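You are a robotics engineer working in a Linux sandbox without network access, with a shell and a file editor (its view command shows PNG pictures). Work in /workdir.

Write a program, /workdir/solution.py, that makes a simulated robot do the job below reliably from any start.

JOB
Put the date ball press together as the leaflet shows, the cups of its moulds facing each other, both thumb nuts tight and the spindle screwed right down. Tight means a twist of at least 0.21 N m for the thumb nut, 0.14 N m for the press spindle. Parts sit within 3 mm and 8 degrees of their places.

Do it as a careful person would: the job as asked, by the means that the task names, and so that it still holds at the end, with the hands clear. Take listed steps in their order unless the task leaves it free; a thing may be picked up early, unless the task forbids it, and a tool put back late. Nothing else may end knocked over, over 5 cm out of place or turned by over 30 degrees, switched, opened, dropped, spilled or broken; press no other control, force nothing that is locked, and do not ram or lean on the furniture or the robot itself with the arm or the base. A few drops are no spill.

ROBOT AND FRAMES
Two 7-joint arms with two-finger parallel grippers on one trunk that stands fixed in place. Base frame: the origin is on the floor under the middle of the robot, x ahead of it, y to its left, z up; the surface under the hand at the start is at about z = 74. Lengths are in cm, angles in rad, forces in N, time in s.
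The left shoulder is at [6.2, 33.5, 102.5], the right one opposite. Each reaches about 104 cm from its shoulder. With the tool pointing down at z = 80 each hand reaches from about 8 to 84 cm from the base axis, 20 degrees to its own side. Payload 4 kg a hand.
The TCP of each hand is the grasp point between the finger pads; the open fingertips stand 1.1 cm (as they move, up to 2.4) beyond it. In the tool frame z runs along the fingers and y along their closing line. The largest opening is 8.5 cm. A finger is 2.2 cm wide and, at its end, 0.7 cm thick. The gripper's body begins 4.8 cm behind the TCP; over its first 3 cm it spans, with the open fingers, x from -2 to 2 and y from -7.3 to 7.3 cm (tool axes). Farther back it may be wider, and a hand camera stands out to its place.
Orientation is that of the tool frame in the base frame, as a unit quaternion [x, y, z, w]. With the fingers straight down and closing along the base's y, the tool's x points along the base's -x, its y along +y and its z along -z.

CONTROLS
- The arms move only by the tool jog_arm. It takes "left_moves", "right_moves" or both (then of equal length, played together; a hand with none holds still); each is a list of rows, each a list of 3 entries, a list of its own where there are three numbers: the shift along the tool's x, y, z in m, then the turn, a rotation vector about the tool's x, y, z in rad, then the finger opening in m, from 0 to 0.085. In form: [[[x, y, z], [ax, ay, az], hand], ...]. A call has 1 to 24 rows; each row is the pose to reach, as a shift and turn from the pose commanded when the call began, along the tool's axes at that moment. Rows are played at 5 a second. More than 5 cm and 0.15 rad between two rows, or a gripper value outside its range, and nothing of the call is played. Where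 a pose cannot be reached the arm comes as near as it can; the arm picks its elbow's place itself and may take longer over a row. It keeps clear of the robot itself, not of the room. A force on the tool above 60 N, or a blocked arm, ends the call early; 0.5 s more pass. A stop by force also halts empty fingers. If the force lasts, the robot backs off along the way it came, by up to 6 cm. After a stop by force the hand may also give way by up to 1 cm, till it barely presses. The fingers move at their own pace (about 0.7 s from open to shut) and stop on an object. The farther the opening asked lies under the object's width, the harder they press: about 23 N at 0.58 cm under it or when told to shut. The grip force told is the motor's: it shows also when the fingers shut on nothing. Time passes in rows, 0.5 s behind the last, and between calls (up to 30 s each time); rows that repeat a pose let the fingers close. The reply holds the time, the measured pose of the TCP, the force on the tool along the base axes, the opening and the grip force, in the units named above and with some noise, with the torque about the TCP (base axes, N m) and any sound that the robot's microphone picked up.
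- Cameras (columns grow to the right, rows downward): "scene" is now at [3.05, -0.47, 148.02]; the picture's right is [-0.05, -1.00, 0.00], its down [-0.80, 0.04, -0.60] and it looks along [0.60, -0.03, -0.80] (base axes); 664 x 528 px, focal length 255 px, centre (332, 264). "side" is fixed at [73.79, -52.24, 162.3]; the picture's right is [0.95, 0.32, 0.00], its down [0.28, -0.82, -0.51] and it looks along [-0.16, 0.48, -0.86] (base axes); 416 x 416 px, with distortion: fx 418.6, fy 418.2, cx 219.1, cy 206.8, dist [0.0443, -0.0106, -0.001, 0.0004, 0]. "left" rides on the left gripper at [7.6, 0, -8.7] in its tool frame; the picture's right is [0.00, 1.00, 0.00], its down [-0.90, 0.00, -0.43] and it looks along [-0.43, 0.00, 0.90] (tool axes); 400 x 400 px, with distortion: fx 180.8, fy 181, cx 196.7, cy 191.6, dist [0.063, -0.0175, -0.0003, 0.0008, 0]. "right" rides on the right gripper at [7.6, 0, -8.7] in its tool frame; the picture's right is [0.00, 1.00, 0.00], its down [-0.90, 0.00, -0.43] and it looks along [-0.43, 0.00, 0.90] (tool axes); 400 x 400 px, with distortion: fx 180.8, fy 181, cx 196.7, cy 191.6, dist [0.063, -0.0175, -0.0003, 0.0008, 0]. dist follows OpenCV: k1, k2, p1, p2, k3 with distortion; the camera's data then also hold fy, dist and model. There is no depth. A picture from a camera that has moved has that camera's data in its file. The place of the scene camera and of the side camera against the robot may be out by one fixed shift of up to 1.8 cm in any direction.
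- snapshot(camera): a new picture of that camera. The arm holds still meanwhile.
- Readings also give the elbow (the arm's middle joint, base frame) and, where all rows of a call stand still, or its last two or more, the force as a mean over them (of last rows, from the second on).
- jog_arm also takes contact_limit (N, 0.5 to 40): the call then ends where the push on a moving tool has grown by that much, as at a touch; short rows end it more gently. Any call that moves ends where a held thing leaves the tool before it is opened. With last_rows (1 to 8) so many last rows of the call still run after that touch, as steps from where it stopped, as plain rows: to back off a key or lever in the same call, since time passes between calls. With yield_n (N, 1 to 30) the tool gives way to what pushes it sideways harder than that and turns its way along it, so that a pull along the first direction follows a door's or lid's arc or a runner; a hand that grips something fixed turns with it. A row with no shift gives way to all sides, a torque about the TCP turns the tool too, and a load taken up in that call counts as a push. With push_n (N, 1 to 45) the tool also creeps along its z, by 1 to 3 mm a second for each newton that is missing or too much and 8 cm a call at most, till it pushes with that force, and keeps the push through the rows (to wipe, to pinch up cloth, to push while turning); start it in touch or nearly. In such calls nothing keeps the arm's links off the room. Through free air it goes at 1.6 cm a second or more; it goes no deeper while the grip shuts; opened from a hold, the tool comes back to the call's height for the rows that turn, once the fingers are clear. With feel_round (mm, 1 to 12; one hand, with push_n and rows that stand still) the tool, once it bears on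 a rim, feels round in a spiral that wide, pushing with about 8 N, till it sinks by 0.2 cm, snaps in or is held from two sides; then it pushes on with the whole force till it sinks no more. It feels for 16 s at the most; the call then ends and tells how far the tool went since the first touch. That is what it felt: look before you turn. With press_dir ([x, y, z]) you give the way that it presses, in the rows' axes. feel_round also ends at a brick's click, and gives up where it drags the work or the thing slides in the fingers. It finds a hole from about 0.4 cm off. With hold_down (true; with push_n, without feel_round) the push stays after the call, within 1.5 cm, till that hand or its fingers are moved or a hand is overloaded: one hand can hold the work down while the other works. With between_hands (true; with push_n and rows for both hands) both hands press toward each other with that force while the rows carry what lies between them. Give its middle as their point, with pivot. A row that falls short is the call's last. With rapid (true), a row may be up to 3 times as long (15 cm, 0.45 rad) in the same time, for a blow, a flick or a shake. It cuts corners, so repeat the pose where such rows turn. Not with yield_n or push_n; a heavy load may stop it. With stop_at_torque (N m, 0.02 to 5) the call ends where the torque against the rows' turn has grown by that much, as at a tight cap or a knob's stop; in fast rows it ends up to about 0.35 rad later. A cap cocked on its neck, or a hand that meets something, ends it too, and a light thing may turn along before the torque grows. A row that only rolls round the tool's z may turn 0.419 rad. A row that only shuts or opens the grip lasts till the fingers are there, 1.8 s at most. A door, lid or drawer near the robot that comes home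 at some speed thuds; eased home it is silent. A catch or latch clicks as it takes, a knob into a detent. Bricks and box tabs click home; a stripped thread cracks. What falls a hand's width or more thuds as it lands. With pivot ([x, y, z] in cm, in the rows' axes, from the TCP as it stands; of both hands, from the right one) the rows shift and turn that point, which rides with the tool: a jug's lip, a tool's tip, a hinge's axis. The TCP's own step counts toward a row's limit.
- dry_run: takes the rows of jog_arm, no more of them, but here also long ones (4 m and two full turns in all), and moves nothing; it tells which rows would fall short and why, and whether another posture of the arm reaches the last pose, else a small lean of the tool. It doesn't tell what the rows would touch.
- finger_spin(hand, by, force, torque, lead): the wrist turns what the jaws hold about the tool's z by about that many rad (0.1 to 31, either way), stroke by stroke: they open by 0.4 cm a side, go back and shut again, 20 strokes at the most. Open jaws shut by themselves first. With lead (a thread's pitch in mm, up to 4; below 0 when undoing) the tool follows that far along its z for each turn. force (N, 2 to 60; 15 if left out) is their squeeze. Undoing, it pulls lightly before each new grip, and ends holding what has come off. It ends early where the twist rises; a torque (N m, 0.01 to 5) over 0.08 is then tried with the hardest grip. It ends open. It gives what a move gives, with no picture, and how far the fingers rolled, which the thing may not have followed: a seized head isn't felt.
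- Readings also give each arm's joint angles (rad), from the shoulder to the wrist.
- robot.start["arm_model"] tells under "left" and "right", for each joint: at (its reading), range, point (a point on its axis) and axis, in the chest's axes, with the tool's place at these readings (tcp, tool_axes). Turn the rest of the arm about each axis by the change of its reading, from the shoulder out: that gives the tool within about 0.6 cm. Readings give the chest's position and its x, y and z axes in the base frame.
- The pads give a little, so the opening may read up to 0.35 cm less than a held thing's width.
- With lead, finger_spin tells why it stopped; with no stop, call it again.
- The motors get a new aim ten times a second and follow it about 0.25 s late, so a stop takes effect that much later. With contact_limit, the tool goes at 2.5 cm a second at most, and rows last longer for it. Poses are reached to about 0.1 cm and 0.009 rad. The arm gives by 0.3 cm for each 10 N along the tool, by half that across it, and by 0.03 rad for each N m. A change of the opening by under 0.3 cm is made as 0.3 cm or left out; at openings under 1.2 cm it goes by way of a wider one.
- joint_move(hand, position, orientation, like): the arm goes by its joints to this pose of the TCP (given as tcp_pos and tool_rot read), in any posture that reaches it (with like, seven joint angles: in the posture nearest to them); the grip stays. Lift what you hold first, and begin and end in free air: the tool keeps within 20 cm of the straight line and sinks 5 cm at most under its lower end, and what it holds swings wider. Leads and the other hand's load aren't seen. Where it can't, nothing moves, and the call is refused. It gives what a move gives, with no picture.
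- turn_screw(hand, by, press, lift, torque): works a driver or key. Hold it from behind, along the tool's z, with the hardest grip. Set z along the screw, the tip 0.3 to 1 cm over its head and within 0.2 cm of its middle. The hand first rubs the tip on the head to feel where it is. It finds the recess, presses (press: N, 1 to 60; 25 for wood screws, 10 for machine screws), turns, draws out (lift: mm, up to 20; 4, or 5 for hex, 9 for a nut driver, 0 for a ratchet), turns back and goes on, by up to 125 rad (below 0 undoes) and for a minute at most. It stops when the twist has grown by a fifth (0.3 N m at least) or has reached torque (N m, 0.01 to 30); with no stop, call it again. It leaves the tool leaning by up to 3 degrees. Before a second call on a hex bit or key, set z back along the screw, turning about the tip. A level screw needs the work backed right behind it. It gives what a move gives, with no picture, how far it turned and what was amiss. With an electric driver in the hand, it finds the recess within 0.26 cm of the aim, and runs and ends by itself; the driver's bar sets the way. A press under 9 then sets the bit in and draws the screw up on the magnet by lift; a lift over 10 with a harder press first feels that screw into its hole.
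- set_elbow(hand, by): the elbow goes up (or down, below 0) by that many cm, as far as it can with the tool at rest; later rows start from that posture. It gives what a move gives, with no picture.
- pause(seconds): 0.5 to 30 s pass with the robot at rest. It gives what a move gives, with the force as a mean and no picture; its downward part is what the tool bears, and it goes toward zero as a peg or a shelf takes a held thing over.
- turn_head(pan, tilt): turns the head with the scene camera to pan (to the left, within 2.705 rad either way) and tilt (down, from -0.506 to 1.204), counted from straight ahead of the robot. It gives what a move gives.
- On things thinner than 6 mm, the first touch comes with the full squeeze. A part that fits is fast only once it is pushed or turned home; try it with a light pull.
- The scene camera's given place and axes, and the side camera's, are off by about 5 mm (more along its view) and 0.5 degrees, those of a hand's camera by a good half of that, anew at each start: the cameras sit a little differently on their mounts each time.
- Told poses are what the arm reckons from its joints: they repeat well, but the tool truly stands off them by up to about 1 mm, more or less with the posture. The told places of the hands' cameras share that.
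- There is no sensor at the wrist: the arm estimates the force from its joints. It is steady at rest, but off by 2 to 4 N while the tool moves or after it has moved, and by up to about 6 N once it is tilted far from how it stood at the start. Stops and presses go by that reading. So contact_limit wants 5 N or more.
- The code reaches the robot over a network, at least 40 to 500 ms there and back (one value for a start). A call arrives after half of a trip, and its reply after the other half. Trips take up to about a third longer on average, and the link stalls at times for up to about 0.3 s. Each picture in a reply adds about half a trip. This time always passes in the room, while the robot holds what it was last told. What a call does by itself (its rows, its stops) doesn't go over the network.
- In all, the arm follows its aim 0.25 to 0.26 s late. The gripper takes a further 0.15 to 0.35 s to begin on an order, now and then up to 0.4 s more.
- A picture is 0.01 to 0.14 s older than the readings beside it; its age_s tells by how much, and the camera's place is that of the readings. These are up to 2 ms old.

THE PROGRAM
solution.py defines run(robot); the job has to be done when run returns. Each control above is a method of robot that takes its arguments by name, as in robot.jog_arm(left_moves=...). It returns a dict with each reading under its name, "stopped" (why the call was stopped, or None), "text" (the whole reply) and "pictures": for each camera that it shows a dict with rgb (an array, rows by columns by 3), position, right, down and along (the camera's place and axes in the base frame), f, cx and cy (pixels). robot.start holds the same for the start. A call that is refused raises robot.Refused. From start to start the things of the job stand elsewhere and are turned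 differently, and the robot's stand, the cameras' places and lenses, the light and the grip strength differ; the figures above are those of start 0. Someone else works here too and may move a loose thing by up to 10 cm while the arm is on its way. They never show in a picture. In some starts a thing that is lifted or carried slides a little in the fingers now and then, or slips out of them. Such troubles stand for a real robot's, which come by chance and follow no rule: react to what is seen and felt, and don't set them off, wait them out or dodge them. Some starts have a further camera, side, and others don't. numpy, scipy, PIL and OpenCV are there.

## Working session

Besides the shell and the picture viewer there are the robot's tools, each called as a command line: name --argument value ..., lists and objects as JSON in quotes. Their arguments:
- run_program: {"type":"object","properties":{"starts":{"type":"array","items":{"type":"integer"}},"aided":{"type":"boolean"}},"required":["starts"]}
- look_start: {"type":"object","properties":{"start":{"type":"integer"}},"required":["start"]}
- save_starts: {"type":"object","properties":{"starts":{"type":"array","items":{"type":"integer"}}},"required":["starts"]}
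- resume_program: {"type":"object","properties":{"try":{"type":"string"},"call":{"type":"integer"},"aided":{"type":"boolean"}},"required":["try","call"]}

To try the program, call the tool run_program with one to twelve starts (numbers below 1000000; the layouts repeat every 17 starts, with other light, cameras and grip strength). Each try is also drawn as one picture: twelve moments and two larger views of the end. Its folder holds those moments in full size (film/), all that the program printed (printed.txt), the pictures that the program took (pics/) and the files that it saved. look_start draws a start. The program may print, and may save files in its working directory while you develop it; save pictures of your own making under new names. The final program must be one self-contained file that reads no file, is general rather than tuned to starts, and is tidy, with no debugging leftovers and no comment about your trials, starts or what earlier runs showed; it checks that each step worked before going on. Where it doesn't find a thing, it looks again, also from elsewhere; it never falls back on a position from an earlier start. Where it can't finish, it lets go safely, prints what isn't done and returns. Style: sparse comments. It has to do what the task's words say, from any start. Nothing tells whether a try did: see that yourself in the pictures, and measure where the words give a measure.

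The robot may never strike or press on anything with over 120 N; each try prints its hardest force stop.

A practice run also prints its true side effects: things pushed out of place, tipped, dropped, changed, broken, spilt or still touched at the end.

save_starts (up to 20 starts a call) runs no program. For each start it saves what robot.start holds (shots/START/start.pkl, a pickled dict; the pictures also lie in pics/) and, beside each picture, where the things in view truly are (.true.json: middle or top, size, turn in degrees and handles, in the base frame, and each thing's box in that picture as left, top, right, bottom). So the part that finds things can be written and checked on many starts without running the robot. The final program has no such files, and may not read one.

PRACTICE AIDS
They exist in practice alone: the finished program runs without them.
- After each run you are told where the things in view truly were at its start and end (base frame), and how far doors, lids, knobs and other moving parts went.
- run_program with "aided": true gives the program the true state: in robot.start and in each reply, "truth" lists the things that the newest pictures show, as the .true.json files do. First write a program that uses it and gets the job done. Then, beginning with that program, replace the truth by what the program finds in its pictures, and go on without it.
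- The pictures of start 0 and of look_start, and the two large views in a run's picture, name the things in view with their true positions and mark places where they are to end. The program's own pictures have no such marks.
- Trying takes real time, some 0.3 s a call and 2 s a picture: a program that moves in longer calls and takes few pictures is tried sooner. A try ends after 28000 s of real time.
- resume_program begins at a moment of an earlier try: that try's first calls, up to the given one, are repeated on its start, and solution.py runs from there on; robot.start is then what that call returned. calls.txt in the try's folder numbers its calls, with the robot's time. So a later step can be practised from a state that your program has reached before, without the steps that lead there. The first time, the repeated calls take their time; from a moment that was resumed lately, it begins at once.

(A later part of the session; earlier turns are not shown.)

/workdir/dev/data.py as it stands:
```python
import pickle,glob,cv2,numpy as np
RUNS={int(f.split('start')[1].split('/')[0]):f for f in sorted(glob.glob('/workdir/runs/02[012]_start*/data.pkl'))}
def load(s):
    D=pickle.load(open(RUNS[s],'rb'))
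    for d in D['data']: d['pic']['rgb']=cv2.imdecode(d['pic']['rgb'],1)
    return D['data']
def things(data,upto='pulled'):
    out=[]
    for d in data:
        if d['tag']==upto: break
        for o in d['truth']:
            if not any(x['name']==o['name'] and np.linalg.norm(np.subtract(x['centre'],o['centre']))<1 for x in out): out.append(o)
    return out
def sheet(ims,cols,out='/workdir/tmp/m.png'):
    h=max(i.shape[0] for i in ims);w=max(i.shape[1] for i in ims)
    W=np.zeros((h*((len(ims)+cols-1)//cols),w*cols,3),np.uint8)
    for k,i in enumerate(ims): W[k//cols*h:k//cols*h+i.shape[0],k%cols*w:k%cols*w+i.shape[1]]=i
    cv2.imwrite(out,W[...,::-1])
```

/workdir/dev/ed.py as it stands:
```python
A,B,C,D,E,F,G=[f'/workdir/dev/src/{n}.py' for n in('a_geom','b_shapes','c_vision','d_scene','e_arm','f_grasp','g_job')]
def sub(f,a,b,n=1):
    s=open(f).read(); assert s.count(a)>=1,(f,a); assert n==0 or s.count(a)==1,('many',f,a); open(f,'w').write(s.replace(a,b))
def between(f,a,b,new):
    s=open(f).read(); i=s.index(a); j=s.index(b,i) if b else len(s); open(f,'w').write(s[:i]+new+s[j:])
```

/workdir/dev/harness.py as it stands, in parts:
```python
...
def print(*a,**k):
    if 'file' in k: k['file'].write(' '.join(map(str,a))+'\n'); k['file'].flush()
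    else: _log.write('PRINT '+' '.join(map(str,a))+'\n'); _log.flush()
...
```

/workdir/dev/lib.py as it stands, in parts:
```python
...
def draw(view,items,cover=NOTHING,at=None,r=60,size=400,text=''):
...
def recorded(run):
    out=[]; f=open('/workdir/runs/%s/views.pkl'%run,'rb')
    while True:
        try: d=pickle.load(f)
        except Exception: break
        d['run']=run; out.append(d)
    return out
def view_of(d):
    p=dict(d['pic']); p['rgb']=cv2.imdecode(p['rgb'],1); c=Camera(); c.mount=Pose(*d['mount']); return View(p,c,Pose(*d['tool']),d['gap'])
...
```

```bash
cd /workdir && N=16 dev/sum.sh 025; cat dev/show.sh dev/sum.sh dev/harness.py
```

```text
== 025_start36:  420 1446.2 END done 8 cpu 63 real 2335 
== 025_start37:  484 1458.5 END done 8 cpu 69 real 2450 
 111 [lower mould] the lower mould slipped out of the fingers (q0.96)
 279 [bar] the bar has shifted in the fingers (q0.69)
== 025_start39:  451 1412.7 END done 8 cpu 64 real 2459 
== 025_start40:  464 1502.5 END done 8 cpu 67 real 2360 
 151 [spring] the fingers closed to 0.0 cm on the spring (q0.59)
 420 [spindle] reach: the left arm fell short (q0.52)
== 025_start41:  326 825.5 END done 1 cpu 260 real 1190 
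 143 [spring] the fingers closed to 0.0 cm on the spring (q0.59)
 168 [spring] reach: joint_move was refused: it found no way there; nothing moved (q0.47)
 168 [spring] reach: joint_move was refused: it found no way there; nothing moved (q0.47)
 169 [spring] reach: joint_move was refused: it found no way there; nothing moved (q0.47)
 169 [spring] reach: joint_move was refused: it found no way there; nothing moved (q0.47)
 169 [spring] reach: joint_move was refused: it found no way there; nothing moved (q0.47)
 171 [spring] the spring slipped out of the fingers (q0.47)
 196 [spring] the hands have no room to take the spring (q0.00)
 204 [spring] the hands have no room to take the spring (q-0.00)
 214 [spring] the hands have no room to take the spring (q0.15)
 230 [spring] the spring is no longer where it was (q0.30)
 239 [spring] the hands have no room to take the spring (q0.01)
 261 [spring] the fingers met something on their way to the spring (q0.30)
 270 [spring] the hands have no room to take the spring (q0.00)
 286 [spring] the spring is no longer where it was (q0.30)
 295 [spring] the hands have no room to take the spring (q0.00)
== 025_start42:  479 1533.8 END done 8 cpu 61 real 2441 
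 365 [nut] the nut did not go on (q0.54)
== 025_start43:  373 969.1 END done 1 cpu 173 real 1112 
 193 [spring] the fingers closed to 1.2 cm on the spring (q0.40)
 213 [spring] the fingers closed to 1.2 cm on the spring (q0.37)
 233 [spring] the fingers closed to 1.2 cm on the spring (q0.43)
 251 [spring] the fingers closed to 1.2 cm on the spring (q0.31)
 271 [spring] the fingers closed to 1.2 cm on the spring (q0.41)
 291 [spring] the fingers closed to 1.2 cm on the spring (q0.39)
 309 [spring] the fingers closed to 1.2 cm on the spring (q0.33)
 321 [spring] the spring is no longer where it was (q0.27)
 333 [spring] the spring is no longer where it was (q0.28)
 345 [spring] the spring is no longer where it was (q0.27)
 357 [spring] the spring is no longer where it was (q0.28)
 369 [spring] the spring is no longer where it was (q0.29)
PRINT giving up: the spring is no longer where it was; not done: spring, spring, upper mould, bar, nut, nut, spindle
== 025_start44:  475 1535.9 END done 8 cpu 68 real 2512 
 252 [bar] the bar has to be laid down for a better grasp (q0.28)
 264 [bar] the bar is no longer where it was (q0.25)
== 025_start45:  465 1541.1 END done 8 cpu 63 real 2492 
 311 [nut] the nut did not go on (q0.61)
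== 025_start46:  493 1510.0 END done 8 cpu 70 real 2449 
 249 [bar] the bar has to be laid down for a better grasp (q0.85)
 267 [bar] the bar slipped out of the fingers (q0.86)
 281 [bar] the bar slipped out of the fingers (q0.86)
 297 [bar] the bar slipped out of the fingers (q0.87)
== 025_start47:  437 1353.8 END done 8 cpu 61 real 2251 
== 025_start49:  444 1440.5 END done 8 cpu 60 real 2321 
#!/bin/bash
# show.sh run_folder [from_call] [to_call]
awk -v a=${2:-0} -v b=${3:-99999} '$1+0>0{c=$1} c>=a&&c<=b' /workdir/runs/$1/log.txt | grep -v -E "joint_move (left|right) \[|  search|^PRINT" | sed -E 's/ +/ /g; s/\[ /[/g; s/ \]/]/g; s/hand\): the force on the tool changed by as much as was asked/touch/' | cut -c1-${W:-170}
#!/bin/bash
# sum.sh RUN : one block per start, troubles and steps only
for r in /workdir/runs/$1_start*; do echo "== $(basename $r): $(grep -E 'END|Error' $r/log.txt | sed -E 's/ +/ /g' | tr '\n' ' ')"
awk '/ ADD /{k=$4" "$5; sub(/ \[.*/,"",k)} /TROUBLE/{c=$1; $1=$2=$3=""; print "  " c " [" k "]" $0} /^PRINT giving/{print}' $r/log.txt | sed -E 's/ +/ /g' | cut -c1-130 | head -${N:-14}; done


# ================================================================ dev harness
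import pickle as _pickle, time as _time
np.set_printoptions(precision=2, suppress=True, linewidth=200)
_KIND={'press base':'base','lower mould':'lower mould','upper mould':'upper mould','bridge bar':'bar','coil spring':'spring','thumb nut':'nut','press spindle':'spindle','peg board':'peg board','mould board':'mould board','leaflet':'leaflet'}
_CENTRE={'base':[0,0,6.15],'upper mould':[0,0,.15],'bar':[0,0,.5],'nut':[0,0,-.25],'spindle':[0,0,-2.6],'peg board':[0,0,1.6],'mould board':[0,0,.5],'leaflet':[9.65,0,13.25]}
_S=dict(truth=[],calls=0,t=0.0,job=None,views=0,t0=_time.time())
_log=open('log.txt','w'); _vf=open('views.pkl','wb')
def _say(*a): print('%4d %6.1f'%(_S['calls'],_S['t']),*a,file=_log,flush=True)
def _err(kind,pose):
    c=pose(_CENTRE.get(kind,[0,0,0])); T=[o for o in _S['truth'] if _KIND.get(o['name'])==kind]
    if not T: return '%s %s t%.0f'%(kind,c,np.degrees(pose.tilt))
    o=min(T,key=lambda o:np.linalg.norm(c-o['centre'])); out='%s %s err %s t%.0f/%d'%(kind,c,c-o['centre'],np.degrees(pose.tilt),o['tilt'])
    if kind in PLATES+('base',): out+=' dyaw %.1f'%((np.degrees(pose.yaw)-o['yaw']+90)%180-90)
    return out
def _wrap(owner,name,after,before=None):
    get=(lambda:owner[name]) if isinstance(owner,dict) else (lambda:getattr(owner,name)); f=get()
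    def g(*a,**k):
        if before: before(*a,**k)
        r=f(*a,**k)
        if after: after(r,*a,**k)
        return r
    owner.__setitem__(name,g) if isinstance(owner,dict) else setattr(owner,name,g)
def _called(r,link,control,**k):
    _S['calls']+=1; _S['t']=r.get('time',_S['t'])
    if r.get('truth'): _S['truth']=r['truth']
    s=k.get('hand') or ('left' if 'left_moves' in k else 'right')
    if control=='finger_spin' or 'feel_round' in k or r.get('stopped'):
        extra=[l for l in r['text'].split('\n') if 'since the first' in l or 'rolled' in l]
        _say('   ',control,s,'feel' if 'feel_round' in k else '',np.array(r.get(s+'_tcp_pos',0)),'F',r.get(s+'_ft_force'),'gap',r.get(s+'_finger_gap'),extra,(r.get('stopped') or '').split(';')[0][-60:])
    for l in r['text'].split('\n'):
        if any(w in l for w in('sound','thud','crack','click','heard')): _say('    SOUND',l)
    if control=='joint_move': _say('    joint_move',s,np.array(k['position']))
_wrap(Link,'__call__',_called)
def _looked(v,arm):
    _S['views']+=1; J=_S['job']
    p=dict(arm.link.readings['pictures'][arm.side]); p['rgb']=cv2.imencode('.png',np.asarray(p['rgb']))[1]
    _pickle.dump(dict(call=_S['calls'],side=arm.side,pic=p,tool=(v.tool.p,v.tool.R),gap=arm.gap,mount=(arm.camera.mount.p,arm.camera.mount.R),truth=_S['truth'],done=J.done,
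        load=arm.load and (arm.load.kind,arm.hold.p,arm.hold.R),taken=(arm.taken.p,arm.taken.R),hung=arm.hung,things=[(t.kind,t.pose.p,t.pose.R,t.upset) for t in arm.scene.things]),_vf); _vf.flush()
_wrap(Arm,'look',_looked)
_settle=settle
def settle(*a,**k):
    r=_settle(*a,**k); _S['q']=r[0][0] if r else 0; return r
_wrap(Arm,'measure_hold',lambda r,arm,v:_say('  hold q%.2f'%_S['q'],arm.hold.p,'pitch %.1f'%np.degrees(angle(arm.hold.axis,-UP)),_err(arm.load.kind,arm.carried)))
_wrap(Arm,'take',lambda r,arm,thing,grip:_say('  took gap',arm.gap,'force',arm.reading('gripper_force'),arm.hold.p,'pitch %.1f'%np.degrees(angle(arm.hold.axis,-UP))))
_wrap(Scene,'take_stock',lambda r,sc,v:_say('stock',' '.join('%s(%.0f,%.0f)'%(t.kind[:3],*t.pose.p[:2]) for t in sc.things)))
_wrap(Scene,'search',lambda r,sc,thing,views,region,count=1,floor=0:len(views)<4 and _say('  search',[('%.2f'%q,_err(thing.kind,p)) for q,p in r[:1]]))
_wrap(Job,'examine',lambda r,j,t:_say(' examine',r and r.side,_err(t.kind,t.pose)))
_wrap(Job,'look_again',lambda r,j,a,t:_say(' again q%.2f'%_S['q'],_err(t.kind,t.pose)))
_wrap(Job,'calibrate',lambda r,j:_say('calibrated',_err('base',j.press.pose)))
_wrap(Job,'way_in',lambda r,j,a,p:_say(' way_in yaw %.0f lean %.0f short %.1f'%(np.degrees(r[0][0].yaw)+180,np.degrees(angle(r[0][0].axis,-UP)),r[2][2])))
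_wrap(Job,'push_home',lambda r,j,a,tool:_say(' pushed',r,a.pose.p-tool.p),lambda j,a,tool:_say(' push_home',_err('base',j.press.pose),'off',a.pose.p-tool.p))
_wrap(Job,'height_on_press',lambda r,j,part,place:_say(' height',r if r is None else round(r,2),'q%.2f'%_S['q'],_err(part.kind,part.pose)))
_wrap(Job,'start_thread',lambda r,j,a,tool:_say(' threaded',r,a.pose.p-tool.p),lambda j,a,tool:_say(' start_thread',_err('base',j.press.pose),'off',a.pose.p-tool.p))
_wrap(Job,'look_at_press',lambda r,j,part,place:_say('  press q%.2f'%_S['q'],_err('base',j.press.pose)))
_wrap(Job,'set_down',None,lambda j,a:_say(' set_down'))
_wrap(Job,'add',None,lambda j,part,place:_say('ADD',part.kind,place.p,'cpu %.0f real %.0f'%(_time.process_time(),_time.time()-_S['t0'])))
_wrap(Job,'__init__',lambda r,j,robot:_S.update(job=j))
_wrap(globals(),'choose_grasp',lambda g,arm,t:_say(' no grasp',arm.side) if not g else _say(' grasp',arm.side,'cost %.2f'%g.cost,'direct' if g.direct else 'RELAY','w',g.grip.width,'open %.1f'%g.opening,'lean %.0f yaw %.0f'%(np.degrees(angle(g.tool.axis,-UP)),np.degrees(g.tool.yaw)+180),'room',np.array(arm.scene.room(moved(hand_solids(round(g.opening,1)),g.tool),t))))
_init=Trouble.__init__
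def _trouble(self,*a): _init(self,*a); _say('TROUBLE' if type(self) is Trouble else 'TROUBLE reach:',*a,'(q%.2f)'%_S.get('q',0))
Trouble.__init__=_trouble
import traceback as _tb, os as _os
def print(*a,**k):
    if 'file' in k: k['file'].write(' '.join(map(str,a))+'\n'); k['file'].flush()
    else: _log.write('PRINT '+' '.join(map(str,a))+'\n'); _log.flush()
def _dump(j):
    th=lambda t:(t.kind,t.pose.p,t.pose.R,t.upset)
    _pickle.dump(dict(calls=_S['calls'],readings={k:v for k,v in j.link.readings.items() if k!='pictures'},things=[th(t) for t in j.scene.things],done=j.done,active=j.arms.index(j.active),
        arms=[dict(mount=(a.camera.mount.p,a.camera.mount.R),opening=a.opening,load=a.load and th(a.load),hold=a.hold and (a.hold.p,a.hold.R),held_gap=a.held_gap,taken=(a.taken.p,a.taken.R),hung=a.hung,can=a.can_mount) for a in j.arms]),open('state_%d.pkl'%_S['calls'],'wb'))
_wrap(Job,'add',None,lambda j,*a:_dump(j)); _wrap(Job,'mount',None,lambda j,*a:(_dump(j),_say(' mount')))
_run=run
def run(robot):
    if 'arm_model' not in robot.start or robot.start.get('time',0)>0:
        st=_pickle.load(open(open('/workdir/dev/resume.txt').read().strip(),'rb')); _S['calls']=st['calls']
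        robot.start={**st['readings'],**robot.start}
        def mk(t):
            o=Thing(t[0],Pose(t[1],t[2])); o.upset=t[3]; return o
        def restore(r,j,robot):
            j.scene.things=[mk(t) for t in st['things']]; j.done=st['done']; j.active=j.arms[st['active']]
            for a,d in zip(j.arms,st['arms']):
                a.camera.mount=Pose(*d['mount']); a.opening=d['opening']; a.held_gap=d['held_gap']; a.hung=d.get('hung',UP); a.can_mount=d.get('can',True); a.taken=Pose(*d.get('taken',d['hold'] or ())); a.load=d['load'] and mk(d['load']); a.hold=d['hold'] and Pose(*d['hold'])
            for kind,x,z in STEPS[:j.done]: j.press.shape=Shape().add(j.press.shape,Pose()).add(SHAPES[kind],level(x,0,THREADS[kind][2] if kind in THREADS else z))
        _wrap(Job,'__init__',restore); Job.get_ready=lambda j:None
    try: _run(robot)
    except Exception: _log.write(_tb.format_exc()); _log.flush(); __builtins__['print']('CRASH') if isinstance(__builtins__,dict) else __builtins__.print('CRASH')
    _say('END done',_S['job'].done,'cpu %.0f real %.0f'%(_time.process_time(),_time.time()-_S['t0']))
```

```bash
cd /workdir && W=170 dev/show.sh 025_start41 118 240; echo ------; W=170 dev/show.sh 025_start43 115 215
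```

```text
 119 233.5 push_home base [47.35 2.75 80.15] err [0.05 0.05 0.05] t0/0 dyaw -0.2 off [0.03 -0.02 11.32]
 122 248.4 jog_arm left [47.6 2.72 78.56] F [1.2, 0.4, 1.7] gap 5.02 [] touch
 122 248.4 pushed True [0.06 0. 0.09]
 129 257.2 press q0.61 base [47.29 2.72 80.15] err [-0.01 0.02 0.05] t0/0 dyaw -0.3
 129 257.2 height 0.06 q0.92 lower mould [47.34 2.64 76.96] err [-0.06 -0.06 0.06] t0/0 dyaw -0.2
 129 257.2 ADD spring [7.8 0. 5.2] cpu 40 real 368
 134 268.0 examine right spring [70.3 -18. 76.2] err [0. 0.1 0.] t0/0
 134 268.0 grasp right cost 0.00 direct w 1.8 open 3.4 lean 0 yaw 345 room [0.79 3.]
 137 274.1 again q0.59 spring [70.35 -17.97 76.2] err [0.05 0.13 0.] t1/0
 143 286.4 TROUBLE the fingers closed to 0.0 cm on the spring (q0.59)
 143 286.4 ADD spring [7.8 0. 5.2] cpu 43 real 396
 152 298.3 examine right spring [64.25 -21.42 76.2] err [0.05 0.18 0.] t0/0
 152 298.3 grasp right cost 0.00 direct w 1.8 open 3.4 lean 0 yaw 30 room [0.79 1.72]
 159 328.1 again q0.67 spring [64.23 -21.48 76.2] err [0.03 0.12 -0.] t0/0
 163 337.1 took gap 1.79 force 23.8 [0.06 -0. 1.9] pitch 0.1
 166 342.2 hold q0.47 [0.06 0. 1.9] pitch 0.1 spring [64.22 -21.49 94.22] err [0.02 0.11 0.02] t0/0
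 166 342.2 mount
 166 342.2 way_in yaw 40 lean 0 short 0.8
 168 345.6 TROUBLE reach: joint_move was refused: it found no way there; nothing moved (q0.47)
 168 345.6 TROUBLE reach: joint_move was refused: it found no way there; nothing moved (q0.47)
 169 349.2 TROUBLE reach: joint_move was refused: it found no way there; nothing moved (q0.47)
 169 349.2 TROUBLE reach: joint_move was refused: it found no way there; nothing moved (q0.47)
 169 349.2 TROUBLE reach: joint_move was refused: it found no way there; nothing moved (q0.47)
 171 359.1 joint_move right [56.04 16. 102.65] F [-0.9, -1.4, 1.3] gap 0.0 [] stopped (right hand): the held thing left the tool
 171 359.1 SOUND heard: thud
 171 359.1 TROUBLE the spring slipped out of the fingers (q0.47)
 171 359.1 ADD spring [7.8 0. 5.2] cpu 49 real 483
 180 376.1 examine None spring [56.06 16.97 75.47] err [-17.54 16.67 0.57] t29/90
 196 445.7 examine left spring [55.24 6.77 76.67] err [-18.36 6.47 1.77] t90/90
 196 445.7 no grasp left
 196 445.7 no grasp right
 196 445.7 TROUBLE the hands have no room to take the spring (q0.00)
 196 445.7 ADD spring [7.8 0. 5.2] cpu 94 real 612
 200 474.8 press q0.78 base [47.31 2.68 80.15] err [0.01 -0.02 0.05] t0/0 dyaw -0.1
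 200 474.8 height None q0.32 spring [55.24 6.77 76.67] err [-18.36 6.47 1.77] t90/90
 204 480.6 examine left spring [55.24 5.42 77.48] err [-18.36 5.12 2.58] t30/90
 204 480.6 no grasp left
 204 480.6 no grasp right
 204 480.6 TROUBLE the hands have no room to take the spring (q-0.00)
 204 480.6 ADD spring [7.8 0. 5.2] cpu 164 real 725
 210 519.2 press q0.77 base [47.32 2.68 80.16] err [0.02 -0.02 0.06] t0/0 dyaw -0.1
 210 519.2 height None q0.31 spring [55.24 5.42 77.48] err [-18.36 5.12 2.58] t30/90
 214 524.9 examine left spring [55.54 4.17 78.88] err [-18.06 3.87 3.97] t90/90
 214 524.9 no grasp left
 214 524.9 no grasp right
 214 524.9 TROUBLE the hands have no room to take the spring (q0.15)
 214 524.9 ADD spring [7.8 0. 5.2] cpu 182 real 791
 220 550.9 press q0.79 base [47.33 2.67 80.16] err [0.03 -0.03 0.06] t0/0 dyaw -0.1
 220 550.9 height None q0.31 spring [55.54 4.17 78.88] err [-18.06 3.87 3.97] t90/90
 224 556.6 examine left spring [56.64 4.62 78.88] err [-16.96 4.32 3.97] t90/90
 224 556.6 grasp left cost 4.31 direct w 1.8 open 3.4 lean 20 yaw 192 room [4.15 0.63]
 230 576.8 TROUBLE the spring is no longer where it was (q0.30)
 230 576.8 ADD spring [7.8 0. 5.2] cpu 185 real 843
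 235 585.5 press q0.79 base [47.31 2.69 80.16] err [0.01 -0.01 0.06] t0/0 dyaw -0.0
 235 585.5 height None q0.30 spring [55.88 4.05 78.88] err [-17.72 3.75 3.98] t90/90
 239 591.3 examine left spring [55.63 4.65 76.67] err [-17.97 4.35 1.77] t90/90
 239 591.3 no grasp left
 239 591.3 no grasp right
 239 591.3 TROUBLE the hands have no room to take the spring (q0.01)
 239 591.3 ADD spring [7.8 0. 5.2] cpu 204 real 876
------
 115 225.4 push_home base [48.12 9.21 80.14] err [0.22 -0.09 0.04] t0/0 dyaw -0.7 off [-0.02 0.03 11.31]
 116 229.8 jog_arm left [48.29 9.28 86.52] F [-1.5, 0.2, 0.2] gap 5.0 [] touch
 117 240.7 jog_arm left feel [48.13 9.2 78.58] F [-1.1, 0.8, 1.6] gap 5.0 ['the left tool went since the first touch: [-0.19, -0.06, -7.96]'] 
 117 240.7 pushed True [-0.16 -0.06 0.06]
 126 253.3 press q0.66 base [47.88 9.34 80.12] err [-0.02 0.04 0.02] t0/0 dyaw -0.8
 126 253.3 height 0.0 q0.96 lower mould [47.82 9.23 76.87] err [0.02 -0.07 -0.03] t0/0 dyaw 0.1
 126 253.3 ADD spring [7.8 0. 5.2] cpu 39 real 365
 134 267.0 examine None spring [51.4 36.9 74.88] err [-9.2 51.8 -1.33] t90/0
 152 326.7 examine None spring [72.9 46.25 74.88] err [12.3 61.15 -1.33] t90/0
 178 384.1 examine None spring [71.3 43.73 76.2] err [10.7 58.63 0.] t0/0
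 182 392.0 examine left spring [55.33 7.09 79.2] err [-5.27 21.99 3.] t0/0
 182 392.0 grasp left cost 0.73 direct w 1.8 open 3.4 lean 15 yaw 360 room [4.49 0.32]
 187 406.2 again q0.40 spring [55.36 7.06 79.2] err [-5.24 21.96 3.] t1/0
 193 418.1 TROUBLE the fingers closed to 1.2 cm on the spring (q0.40)
 193 418.1 ADD spring [7.8 0. 5.2] cpu 83 real 548
 200 427.2 examine left spring [55.41 7.06 79.2] err [-5.19 21.96 3.] t0/0
 200 427.2 grasp left cost 0.73 direct w 1.8 open 3.4 lean 15 yaw 300 room [3. 0.34]
 205 456.3 again q0.37 spring [55.32 7.11 79.2] err [-5.28 22.01 3.] t1/0
 213 470.6 TROUBLE the fingers closed to 1.2 cm on the spring (q0.37)
 213 470.6 ADD spring [7.8 0. 5.2] cpu 91 real 604
```

```bash
cd /workdir && cat dev/lib.py dev/t17.py dev/ed.py; cat dev/src/c_vision.py
```

```text
import glob,sys,time
exec(''.join(open(f).read() for f in sorted(glob.glob('/workdir/dev/src/[a-g]_*.py'))))
from data import *
np.set_printoptions(precision=2,suppress=True,linewidth=160)
KIND={'press base':'base','lower mould':'lower mould','upper mould':'upper mould','bridge bar':'bar','coil spring':'spring','thumb nut':'nut','press spindle':'spindle','peg board':'peg board','mould board':'mould board','leaflet':'leaflet'}
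CENTRE={'base':[0,0,6.15],'upper mould':[0,0,.15],'bar':[0,0,.5],'nut':[0,0,-.25],'spindle':[0,0,-2.6],'peg board':[0,0,1.6],'mould board':[0,0,.5],'leaflet':[9.65,0,13.25]}
def centre(kind,pose): return pose(CENTRE.get(kind,[0,0,0]))
def flat_pose(o):
    k=KIND[o['name']]; yaw=rad(o['yaw'])
    if k in('peg board','mould board','leaflet'): yaw=(yaw+np.pi)%np.pi-np.pi/2
    P=level(0,0,0,yaw); P.p=np.array(o['centre'])-P(CENTRE.get(k,[0,0,0])); return P
def views_of(data):
    cams={'left':Camera(),'right':Camera()}
    for d in data:
        s=d['side']; r=d['read']
        d['view']=View(d['pic'],cams[s],Pose(r[s+'_tcp_pos'],Rotation.from_quat(r[s+'_tool_rot']).as_matrix()),r[s+'_finger_gap'])
    return cams
def draw(view,items,cover=NOTHING,at=None,r=60,size=400,text=''):
    if at is None: c=(view.size-1)/2; r=200
    else: c=view.project(np.array(at,float))
    k=size/(2*r); M=np.float32([[k,0,size/2-k*c[0]],[0,k,size/2-k*c[1]]])
    im=cv2.warpAffine(view.rgb,M,(size,size),flags=cv2.INTER_CUBIC)
    for shape,pose in items:
        _,uv,n,w=view.outline(shape,pose,cover)
        for p,ww in zip(uv,w):
            q=M@np.r_[p,1]; cv2.circle(im,(int(round(q[0])),int(round(q[1]))),1,(255,0,0) if ww>.45 else (0,0,255),-1)
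    cv2.putText(im,text,(3,13),0,.45,(255,255,0),1); return im
import pickle
def recorded(run):
    out=[]; f=open('/workdir/runs/%s/views.pkl'%run,'rb')
    while True:
        try: d=pickle.load(f)
        except Exception: break
        d['run']=run; out.append(d)
    return out
def view_of(d):
    p=dict(d['pic']); p['rgb']=cv2.imdecode(p['rgb'],1); c=Camera(); c.mount=Pose(*d['mount']); return View(p,c,Pose(*d['tool']),d['gap'])
def scene_of(d):
    sc=Scene(); sc.things=[Thing(k,Pose(p,R)) for k,p,R,u in d['things']]
    for t,x in zip(sc.things,d['things']): t.upset=x[3]
    if sc.all('base'):
        P=sc.all('base')[0]
        for kind,x,z in STEPS[:d['done']]: P.shape=Shape().add(P.shape,Pose()).add(SHAPES[kind],level(x,0,THREADS[kind][2] if kind in THREADS else z))
    return sc
def nearest(d,kind,p):
    T=[o for o in d['truth'] if KIND[o['name']]==kind]
    return min(T,key=lambda o:np.linalg.norm(np.subtract(o['centre'],p))) if T else None
from lib import *
class Fake:
    class Refused(Exception): pass
def job_at(run,call):
    st=pickle.load(open('../runs/%s/state_%d.pkl'%(run,call),'rb')); r=Fake(); r.start=st['readings']; j=Job(r)
    def mk(t):
        o=Thing(t[0],Pose(t[1],t[2])); o.upset=t[3]; return o
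    j.scene.things=[mk(t) for t in st['things']]; j.done=st['done']; j.active=j.arms[st['active']]
    for a,d in zip(j.arms,st['arms']):
        a.camera.mount=Pose(*d['mount']); a.opening=d['opening']; a.held_gap=d['held_gap']; a.load=d['load'] and mk(d['load']); a.hold=d['hold'] and Pose(*d['hold'])
    for kind,x,z in STEPS[:j.done]: j.press.shape=Shape().add(j.press.shape,Pose()).add(SHAPES[kind],level(x,0,THREADS[kind][2] if kind in THREADS else z))
    return j
if __name__=='__main__':
    for c in 393,395,396,399:
        j=job_at('024_start36',c); a=j.arms[1]; print(c,a.pose.p,a.pose.axis,a.joints,a.reading('elbow'),[p.p for p in a.way_up(a.pose)], j.arms[0].pose.p)
    print(a.chain.low,a.chain.high)
    for run,c in(('024_start37',406),('024_start44',302),('024_start44',310),('024_start44',281),('024_start44',370),('024_start40',204)):
        j=job_at(run,c); a=j.active; print(run,c,a.side,a.pose.p,a.pose.axis,a.joints)
A,B,C,D,E,F,G=[f'/workdir/dev/src/{n}.py' for n in('a_geom','b_shapes','c_vision','d_scene','e_arm','f_grasp','g_job')]
def sub(f,a,b,n=1):
    s=open(f).read(); assert s.count(a)>=1,(f,a); assert n==0 or s.count(a)==1,('many',f,a); open(f,'w').write(s.replace(a,b))
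def between(f,a,b,new):
    s=open(f).read(); i=s.index(a); j=s.index(b,i) if b else len(s); open(f,'w').write(s[:i]+new+s[j:])


# ---------------------------------------------------------------- vision

class Camera:
    """A hand camera; its mount is the correction to the told pose."""

    def __init__(self):
        self.mount = Pose()


class Sight:
    """What an eye sees of a shape."""

    def outline(self, shape, pose, cover):
        """The visible edge points of a shape, their pixels, their normals in the picture and their weights."""
        edges = shape.edges[shape.edges[:, 10] > 0]
        points, tangents, outward = pose(edges[:, :3]), edges[:, 3:6] @ pose.R.T, edges[:, 6:9] @ pose.R.T
        limb = unit(np.cross(tangents, points - self.eye.p)) * np.sign(edges[:, 9:10])
        points = points + limb * np.abs(edges[:, 9:10])
        keep = (limb * outward).sum(1) >= 0.7 * np.linalg.norm(outward, axis=1)
        keep[keep] = self.shows(points[keep], np.vstack([moved(shape.cores, pose), cover]))
        points, uv = points[keep], self.project(points[keep])
        along = (self.project(points + 0.05 * tangents[keep]) - uv) / 0.05
        weights = edges[keep, 10] * np.minimum(np.linalg.norm(along, axis=1) / self.scale(pose.p), 1)
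        return points, uv, unit(along[:, ::-1] * [1, -1]), weights

    def patches(self, shape, pose, cover):
        """The pixels and colours of the visible skin points of a shape."""
        points = pose(shape.skin[:, :3])
        keep = self.shows(points, np.vstack([moved(shape.cores, pose), cover]))
        return self.project(points[keep]), shape.skin[keep, 3].astype(int)


class View(Sight):
    """One picture of a hand camera, with the pose of the hand that took it."""

    def __init__(self, picture, camera, tool, gap):
        self.rgb, self.camera, self.tool = np.asarray(picture["rgb"], np.uint8), camera, tool
        axes = np.array([picture["right"], picture["down"], picture["along"]], float).T
        self.told = Pose(picture["position"], Rotation.from_matrix(axes).as_matrix())
        self.focal = np.array([picture["f"], picture.get("fy", picture["f"])], float)
        self.centre = np.array([picture["cx"], picture["cy"]], float)
        self.distortion = np.array(picture.get("dist", np.zeros(5)), float)
        self.size = np.array(self.rgb.shape[1::-1])
        self.hand = moved(grown(hand_solids(round(gap, 1))[:12], 0.15), tool)

    @property
    def eye(self):
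        return self.told @ self.camera.mount

    def project(self, points):
        local = self.eye.inverse(points)
        depth = np.maximum(local[..., 2], 0.55 * np.hypot(local[..., 0], local[..., 1]) + 1e-6)
        x, y = local[..., 0] / depth, local[..., 1] / depth
        k1, k2, p1, p2, k3 = self.distortion
        r = x * x + y * y
        gain = 1 + r * (k1 + r * (k2 + r * k3))
        bent = [x * gain + 2 * p1 * x * y + p2 * (r + 2 * x * x), y * gain + p1 * (r + 2 * y * y) + 2 * p2 * x * y]
        return np.stack(bent, -1) * self.focal + self.centre

    def slopes(self, points):
        """Pixels per cm of motion: points by 2 by 3."""
        return (self.project(points[:, None] + 0.01 * np.eye(3)) - self.project(points)[:, None]).transpose(0, 2, 1) * 100

    def scale(self, point):
        return self.focal[0] / max(self.eye.inverse(point)[2], 5.0)

    def shows(self, points, cover):
        uv = self.project(points)
        seen = ((uv > 4) & (uv < self.size - 5)).all(1)
        seen[seen] = ~hidden(points[seen], self.eye.p, np.vstack([cover, self.hand]))
        return seen

    def mask(self, solids):
        """1 where neither the solids nor the hand are in the picture."""
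        mask = np.ones(self.rgb.shape[:2], np.float32)
        for row in np.vstack([solids, self.hand]):
            cv2.fillConvexPoly(mask, cv2.convexHull(self.project(corners(row[None])).astype(np.int32)), 0)
        return mask

    @cached_property
    def smooth(self):
        return blurred(self.rgb.astype(np.float32), 0.7)

    @cached_property
    def tones(self):
        """Log brightness and two log colour ratios, all against the grey of the table."""
        red, green, blue = np.log(self.smooth + 4).transpose(2, 0, 1)
        tones = np.dstack([(red + green + blue) / 3, red - green, green - blue])
        grey = (np.hypot(tones[..., 1], tones[..., 2]) < 0.25) & (tones[..., 0] > 4.1)
        return tones - (np.median(tones[grey], axis=0) if grey.mean() > 0.05 else np.float32([4.9, 0, 0]))

    @cached_property
    def colours(self):
        light, red, yellow = self.tones.transpose(2, 0, 1)
        grey = ramp(np.hypot(red, yellow), 0.36, 0.2)
        cm = self.focal[0] / (self.eye.p[2] - TABLE)
        edges = edge_directions(self.tones, 1.5)
        tangle = blurred(np.linalg.norm(edges, axis=2), 0.7 * cm) - np.linalg.norm(blurred(edges, 0.7 * cm), axis=2)
        maps = [grey,
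                ramp(yellow - red, 0.28, 0.5) * ramp(red, -0.1, 0.05),
                ramp(red, 0.32, 0.48) * ramp(yellow - red, 0.45, 0.25),
                ramp(red, -0.06, -0.18),
                ramp(red + yellow, 0.22, 0.4) * ramp(np.abs(red - 0.19), 0.24, 0.15),
                grey * ramp(light, -0.25, -0.65),
                ramp(tangle * blurred(ramp(np.hypot(red, yellow), 0.42, 0.25), 0.4 * cm), 0.05, 0.3)]
        return (np.array(maps) * 255).astype(np.uint8)

    @cached_property
    def edge_field(self):
        return blurred(edge_directions(self.tones), 1.2)

    @cached_property
    def coil_field(self):
        light = np.log(self.rgb.astype(np.float32) + 4).mean(2)
        return blurred(edge_directions(np.dstack([2 * (light - blurred(light, 1.2)), 0 * light])), 1.2)

    def seek(self, uv, normals, reach):
        """Offset along each normal to the likeliest edge within reach (pixels), and how clear that edge is."""
        offsets = np.arange(-np.ceil(reach) - 1.5, np.ceil(reach) + 1.6, 0.5)
        across, along = normals[:, None, None], (normals[:, ::-1] * [1, -1])[:, None, None]
        at = uv[:, None, None] + offsets[:, None] * across + np.array([-1.0, 0, 1])[:, None, None] * along
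        strips = sample(self.smooth, at.reshape(len(uv), -1, 2)).reshape(len(uv), 3, -1, 3).mean(1)
        change = strips[:, 2:] - strips[:, :-2]
        change = np.linalg.norm(2 * change - change.mean(2, keepdims=True), axis=2) / np.sqrt(3)
        inner, offsets = change[:, 1:-1], offsets[2:-2]
        contrast = inner / (strips[:, 2:-2].mean(2) + 25)
        peaks = (inner >= change[:, :-2]) & (inner > change[:, 2:])
        best = (peaks * np.sqrt(np.minimum(contrast, 0.15)) * np.exp(-(offsets / reach) ** 2)).argmax(1)
        rows = np.arange(len(uv))
        before, top, after = (change[rows, best + k] for k in range(3))
        fraction = np.clip((before - after) / np.minimum(2 * (before - 2 * top + after), -1e-6), -1, 1)
        return offsets[best] + fraction / 2, peaks[rows, best] * ramp(contrast[rows, best], 0.012, 0.05)

    def pixel_index(self, uv):
        u, v = np.clip(np.rint(uv), 0, self.size - 1).astype(int).transpose(-1, *range(uv.ndim - 1))
        return v, u


def sample(image, uv):
    return cv2.remap(image, uv.astype(np.float32), None, cv2.INTER_LINEAR, borderMode=cv2.BORDER_REPLICATE)


def blurred(image, sigma):
    return cv2.GaussianBlur(image, (0, 0), sigma)


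def doubled(normals):
    return np.c_[normals[:, 0] ** 2 - normals[:, 1] ** 2, 2 * normals[:, 0] * normals[:, 1]]


def thinned(uv, weights):
    """Weights by which edge points that fall together count once."""
    return weights / np.exp(-((uv[:, None] - uv) ** 2).sum(2) / 3.4).sum(1)


def edge_directions(tones, grain=0.0):
    """Edge direction as a doubled angle, so that both polarities agree; its length saturates with contrast."""
    gx, gy = (cv2.Sobel(tones, cv2.CV_32F, *order) / 8 for order in ((1, 0), (0, 1)))
    field = np.dstack([(gx * gx - gy * gy).sum(2), 2 * (gx * gy).sum(2)])
    strength = np.sqrt((gx * gx + gy * gy).sum(2, keepdims=True))
    excess = np.maximum(strength - grain * np.median(strength), 0)
    return field / (strength ** 2 + 1e-9) * excess / (excess + 0.06)


def trust(spread, axes=np.eye(3)):
    """The weight of a prior pose that may be off by these shifts along the axes and turns about them."""
    both = np.kron(np.eye(2), axes)
    return both @ np.diag(np.asarray(spread, float) ** -2) @ both.T


NOTHING = np.zeros((0, 16))
FREE = trust([3, 3, 3, 0.6, 0.6, 0.6])
LEVEL = trust([3, 3, 0.02, 0.001, 0.001, 0.6])


def edge_equations(view, shape, pose, cover, reach):
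    """Points, gradients, residuals and weights that pull a shape's outline onto the picture's edges."""
    points, uv, normals, weights = view.outline(shape, pose, cover)
    if not len(points):
        return points, points, weights, weights
    pixels = max(reach * view.scale(pose.p), 1.5)
    offsets, clear = view.seek(uv, normals, pixels)
    gradients = (normals[:, :, None] * view.slopes(points)).sum(1)
    return points, gradients, offsets, weights * clear / (1 + (2.5 * offsets / pixels) ** 2)


def refine(shape, pose, views, cover, stiffness):
    """Fits a shape's edges to the views, held near the given pose by the stiffness."""
    prior = pose
    for reach in (0.6, 0.45, 0.3, 0.3, 0.2, 0.2):
        H, b = stiffness, stiffness @ pose.step_to(prior)
        for view in views:
            points, gradients, offsets, weights = edge_equations(view, shape, pose, cover, reach)
            J = np.c_[gradients, np.cross(points - pose.p, gradients)]
            H, b = H + J.T @ (J * weights[:, None]), b + J.T @ (weights * offsets)
        pose = pose.nudged(np.linalg.solve(H, b))
    return pose


def agreement(shape, pose, views, cover):
    """From 0 to 1, how well edges and colours bear a pose out."""
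    edges, total, colours = 0.0, 0.0, []
    for view in views:
        _, uv, normals, weights = view.outline(shape, pose, cover)
        if len(uv):
            weights, (offsets, clear) = thinned(uv, weights), view.seek(uv, normals, 2.0)
            aligned = ramp((view.edge_field[view.pixel_index(uv)] * doubled(normals)).sum(1), -0.05, 0.1)
            edges += weights @ (clear * aligned * np.exp(-(offsets / 1.3) ** 2))
            total += weights.sum()
        uv, kinds = view.patches(shape, pose, cover)
        colours += list(view.colours[(kinds, *view.pixel_index(uv))] / 255)
    return edges / max(total, 12) * float(ramp(np.mean(colours), 0.1, 0.8)) if colours else 0.0


def sweep(shape, pose, shifts, views, cover):
    """The best of many shifts of a pose, with a rough score."""
    edges, colours, total, count = np.zeros(len(shifts)), np.zeros(len(shifts)), 1e-6, 1e-6
    for view in views:
        moves = (view.project(pose.p + shifts) - view.project(pose.p))[:, None]
        _, uv, normals, weights = view.outline(shape, pose, cover)
        weights, field = thinned(uv, weights), view.coil_field if shape.coiled else view.edge_field
        edges += (field[view.pixel_index(uv + moves)] * doubled(normals)).sum(2) @ weights
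        uv, kinds = view.patches(shape, pose, cover)
        colours += view.colours[(kinds, *view.pixel_index(uv + moves))].sum(1) / 255
        total, count = total + weights.sum(), count + len(uv)
    scores = edges / max(total, 12) * colours / count
    return scores.max(), pose + shifts[scores.argmax()]


def settle(shape, guesses, shifts, views, cover, stiffness, tried=5):
    """Searches round each guess and refines the most promising; gives (agreement, pose) pairs, best first."""
    rough = sorted((sweep(shape, guess, shifts, views, cover) for guess in guesses), key=lambda r: -r[0])
    if shape.coiled:
        fine = [sweep(shape, pose, shifts / 5, views, cover) for _, pose in rough[:tried]]
        return sorted(((min(2.5 * score, 1.0), pose) for score, pose in fine), key=lambda r: -r[0])
    poses = [refine(shape, pose, views, cover, stiffness) for _, pose in rough[:tried]]
    return sorted(((agreement(shape, pose, views, cover), pose) for pose in poses), key=lambda r: -r[0])


def calibrate(shape, pose, views, cover):
    """Fits the mount of the views' camera together with the pose of the level shape that they show."""
    camera, prior = views[0].camera, pose
    stiffness = block_diag(LEVEL / 9, trust([0.2, 0.2, 0.2, 0.004, 0.004, 0.004]))
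    for reach in (0.8, 0.8, 0.6, 0.5, 0.4, 0.3, 0.2, 0.2, 0.15, 0.15):
        H, b = stiffness, stiffness @ np.r_[pose.step_to(prior), camera.mount.step_to(Pose())]
        for view in views:
            points, gradients, offsets, weights = edge_equations(view, shape, pose, cover, reach)
            J = np.c_[gradients, np.cross(points - pose.p, gradients),
                      -gradients @ view.told.R, -np.cross(points - view.eye.p, gradients) @ view.told.R]
            H, b = H + J.T @ (J * weights[:, None]) / 4, b + J.T @ (weights * offsets) / 4
        step = np.linalg.solve(H, b)
        pose, camera.mount = pose.nudged(step[:6]), camera.mount.nudged(step[6:])
    return pose


class Overhead(Sight):
    CELL = 0.25
    eye = Pose([0, 0, 1000])

    def project(self, points):
        return points[..., :2] / self.CELL

    def scale(self, point):
        return 1 / self.CELL

    def shows(self, points, cover):
        return ~hidden(points, self.eye.p, cover)


class Plan(Overhead):
    """Edges and colours of several views, laid onto a level plane."""

    def __init__(self, views, region, height, cover):
        self.corner = np.array(region[0], float)
        nx, ny = np.ceil((np.array(region[1]) - self.corner) / (4 * self.CELL)).astype(int)
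        points = np.c_[self.corner + (4 * grid(range(ny), range(nx))[:, ::-1] + 1.5) * self.CELL, np.full(nx * ny, height)]
        self.edges, self.colours, total = 0, 0, 1e-9
        for view in views:
            ray = view.eye.p - points
            weight = (unit(ray)[:, 2] ** 2 * 25 / np.linalg.norm(ray, axis=1)) ** 3
            coarse = np.c_[view.project(points), weight].reshape(ny, nx, 3).astype(np.float32)
            fine = cv2.resize(coarse, None, fx=4, fy=4)
            uv = fine[..., :2]
            weight = (fine[..., 2] * ((uv > 3) & (uv < view.size - 4)).all(2) * sample(view.mask(cover), uv))[..., None]
            self.edges = self.edges + weight * edge_directions(sample(view.tones, uv))
            self.colours = self.colours + weight * np.dstack([sample(c, uv) for c in view.colours])
            total = total + weight
        self.edges = blurred(self.edges / total, 1.0)
        self.colours /= 255 * total

    @staticmethod
    def gather(image, uv, weights):
        half = int(np.abs(uv).max()) + 1
        kernel = np.zeros((2 * half + 1,) * 2, np.float32)
        np.add.at(kernel, tuple(np.rint(uv[:, ::-1] + half).astype(int).T), weights)
        return cv2.filter2D(image, -1, kernel, borderType=cv2.BORDER_CONSTANT)

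    def match(self, shape, R):
        """For each cell, how much it looks like the shape in this attitude."""
        _, uv, normals, weights = self.outline(shape, Pose(R=R), NOTHING)
        kernels = doubled(normals).T * weights / weights.sum()
        score = np.maximum(sum(self.gather(self.edges[..., k], uv, kernels[k]) for k in range(2)), 0)
        uv, kinds = self.patches(shape, Pose(R=R), NOTHING)
        for kind in set(kinds):
            chosen = uv[kinds == kind]
            share = self.gather(self.colours[..., kind], chosen, 1 / len(chosen))
            score *= (0.03 + np.maximum(share, 0)) ** (1 / len(set(kinds)))
        return score

    def peaks(self, shape, attitudes, count):
        """The likeliest places of a shape: score, (x, y) and attitude."""
        best, which = np.zeros(self.edges.shape[:2], np.float32), np.zeros(self.edges.shape[:2], int)
        for k, R in enumerate(attitudes):
            score = self.match(shape, R)
            which[score > best] = k
            best = np.maximum(best, score)
        cells = np.argwhere((best == ndimage.maximum_filter(best, 13)) & (best > 0.01))
        cells = sorted(map(tuple, cells), key=lambda cell: -best[cell])[:count]
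        return [(best[cell], self.corner + np.array(cell[::-1]) * self.CELL, attitudes[which[cell]]) for cell in cells]
```

```bash
cd /workdir/dev && grep -E "stock" ../runs/025_start43/log.txt; cat sets.py; grep -n "def sheet" -A12 data.py lib.py | head -30; cat > t23.py <<'E'
from lib import *
R=recorded('025_start43')
print([(d['call'],d['side']) for d in R][:60])
V=[d for d in R if 75<d['call']<105]
ims=[draw(view_of(d),[],text='%d %s'%(d['call'],d['side'])) for d in V][-8:]
sheet(ims,4)
E
python t23.py
```

```text
  18   25.2 stock lea(84,3) bas(69,5) upp(66,34) low(50,33) bar(74,36) spi(54,-16) nut(68,-15) nut(66,-24) mou(65,34) peg(64,-18) spr(61,-15) spr(50,38)
  92  171.1 stock lea(84,3) bas(48,9) upp(65,35) low(50,33) bar(73,36) spi(53,-17) nut(68,-15) nut(65,-24) mou(65,34) peg(64,-18) spr(60,-15) spr(50,38)
from lib import *
import re,os
def collect(prefixes,tag,kind,n):
    out=[]
    for run in sorted(r for r in os.listdir('/workdir/runs') if r[:3] in prefixes):
        calls=[int(l.split()[0]) for l in open('/workdir/runs/%s/log.txt'%run) if re.search(r'\s%s\s.* %s \['%(tag,kind),l)]
        R=recorded(run)
        for c in calls: out.append([d for d in R if d['call']<=c][-n:])
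    return out
def held_spring(D=1.6,w=.11,h=1.09,colour=GREY):
    s=Shape(0.3).cylinder(0,-h+.1,h-.1,1.45,colour,top=0,side=0,bottom=0)
    s.line([0,0,-h],[0,0,h],0.5,radius=D/2+w)
    t=steps(0,2*np.pi,.25)
    for z in(-h,h):
        P=np.c_[D/2*np.cos(t),D/2*np.sin(t),np.full(len(t),z)]
        for r in(-w,w): s._edge(P,np.roll(P,-1,0)-np.roll(P,1,0),1.0,radius=r)
    return s
data.py:14:def sheet(ims,cols,out='/workdir/tmp/m.png'):
data.py-15-    h=max(i.shape[0] for i in ims);w=max(i.shape[1] for i in ims)
data.py-16-    W=np.zeros((h*((len(ims)+cols-1)//cols),w*cols,3),np.uint8)
data.py-17-    for k,i in enumerate(ims): W[k//cols*h:k//cols*h+i.shape[0],k%cols*w:k%cols*w+i.shape[1]]=i
data.py-18-    cv2.imwrite(out,W[...,::-1])
[(3, 'left'), (5, 'left'), (7, 'left'), (9, 'left'), (12, 'right'), (14, 'right'), (16, 'right'), (18, 'right'), (21, 'left'), (23, 'left'), (26, 'left'), (36, 'left'), (38, 'left'), (40, 'left'), (42, 'left'), (44, 'left'), (46, 'left'), (48, 'left'), (50, 'left'), (52, 'left'), (54, 'left'), (59, 'right'), (61, 'right'), (63, 'right'), (65, 'right'), (67, 'right'), (69, 'right'), (71, 'right'), (73, 'right'), (77, 'left'), (79, 'left'), (81, 'left'), (83, 'left'), (86, 'right'), (88, 'right'), (90, 'right'), (92, 'right'), (95, 'left'), (97, 'left'), (100, 'left'), (108, 'left'), (110, 'left'), (112, 'left'), (114, 'left'), (124, 'left'), (126, 'left'), (128, 'left'), (130, 'left'), (132, 'left'), (134, 'left'), (138, 'left'), (142, 'left'), (144, 'left'), (146, 'left'), (148, 'left'), (150, 'left'), (152, 'left'), (154, 'left'), (156, 'left'), (158, 'left')]
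```

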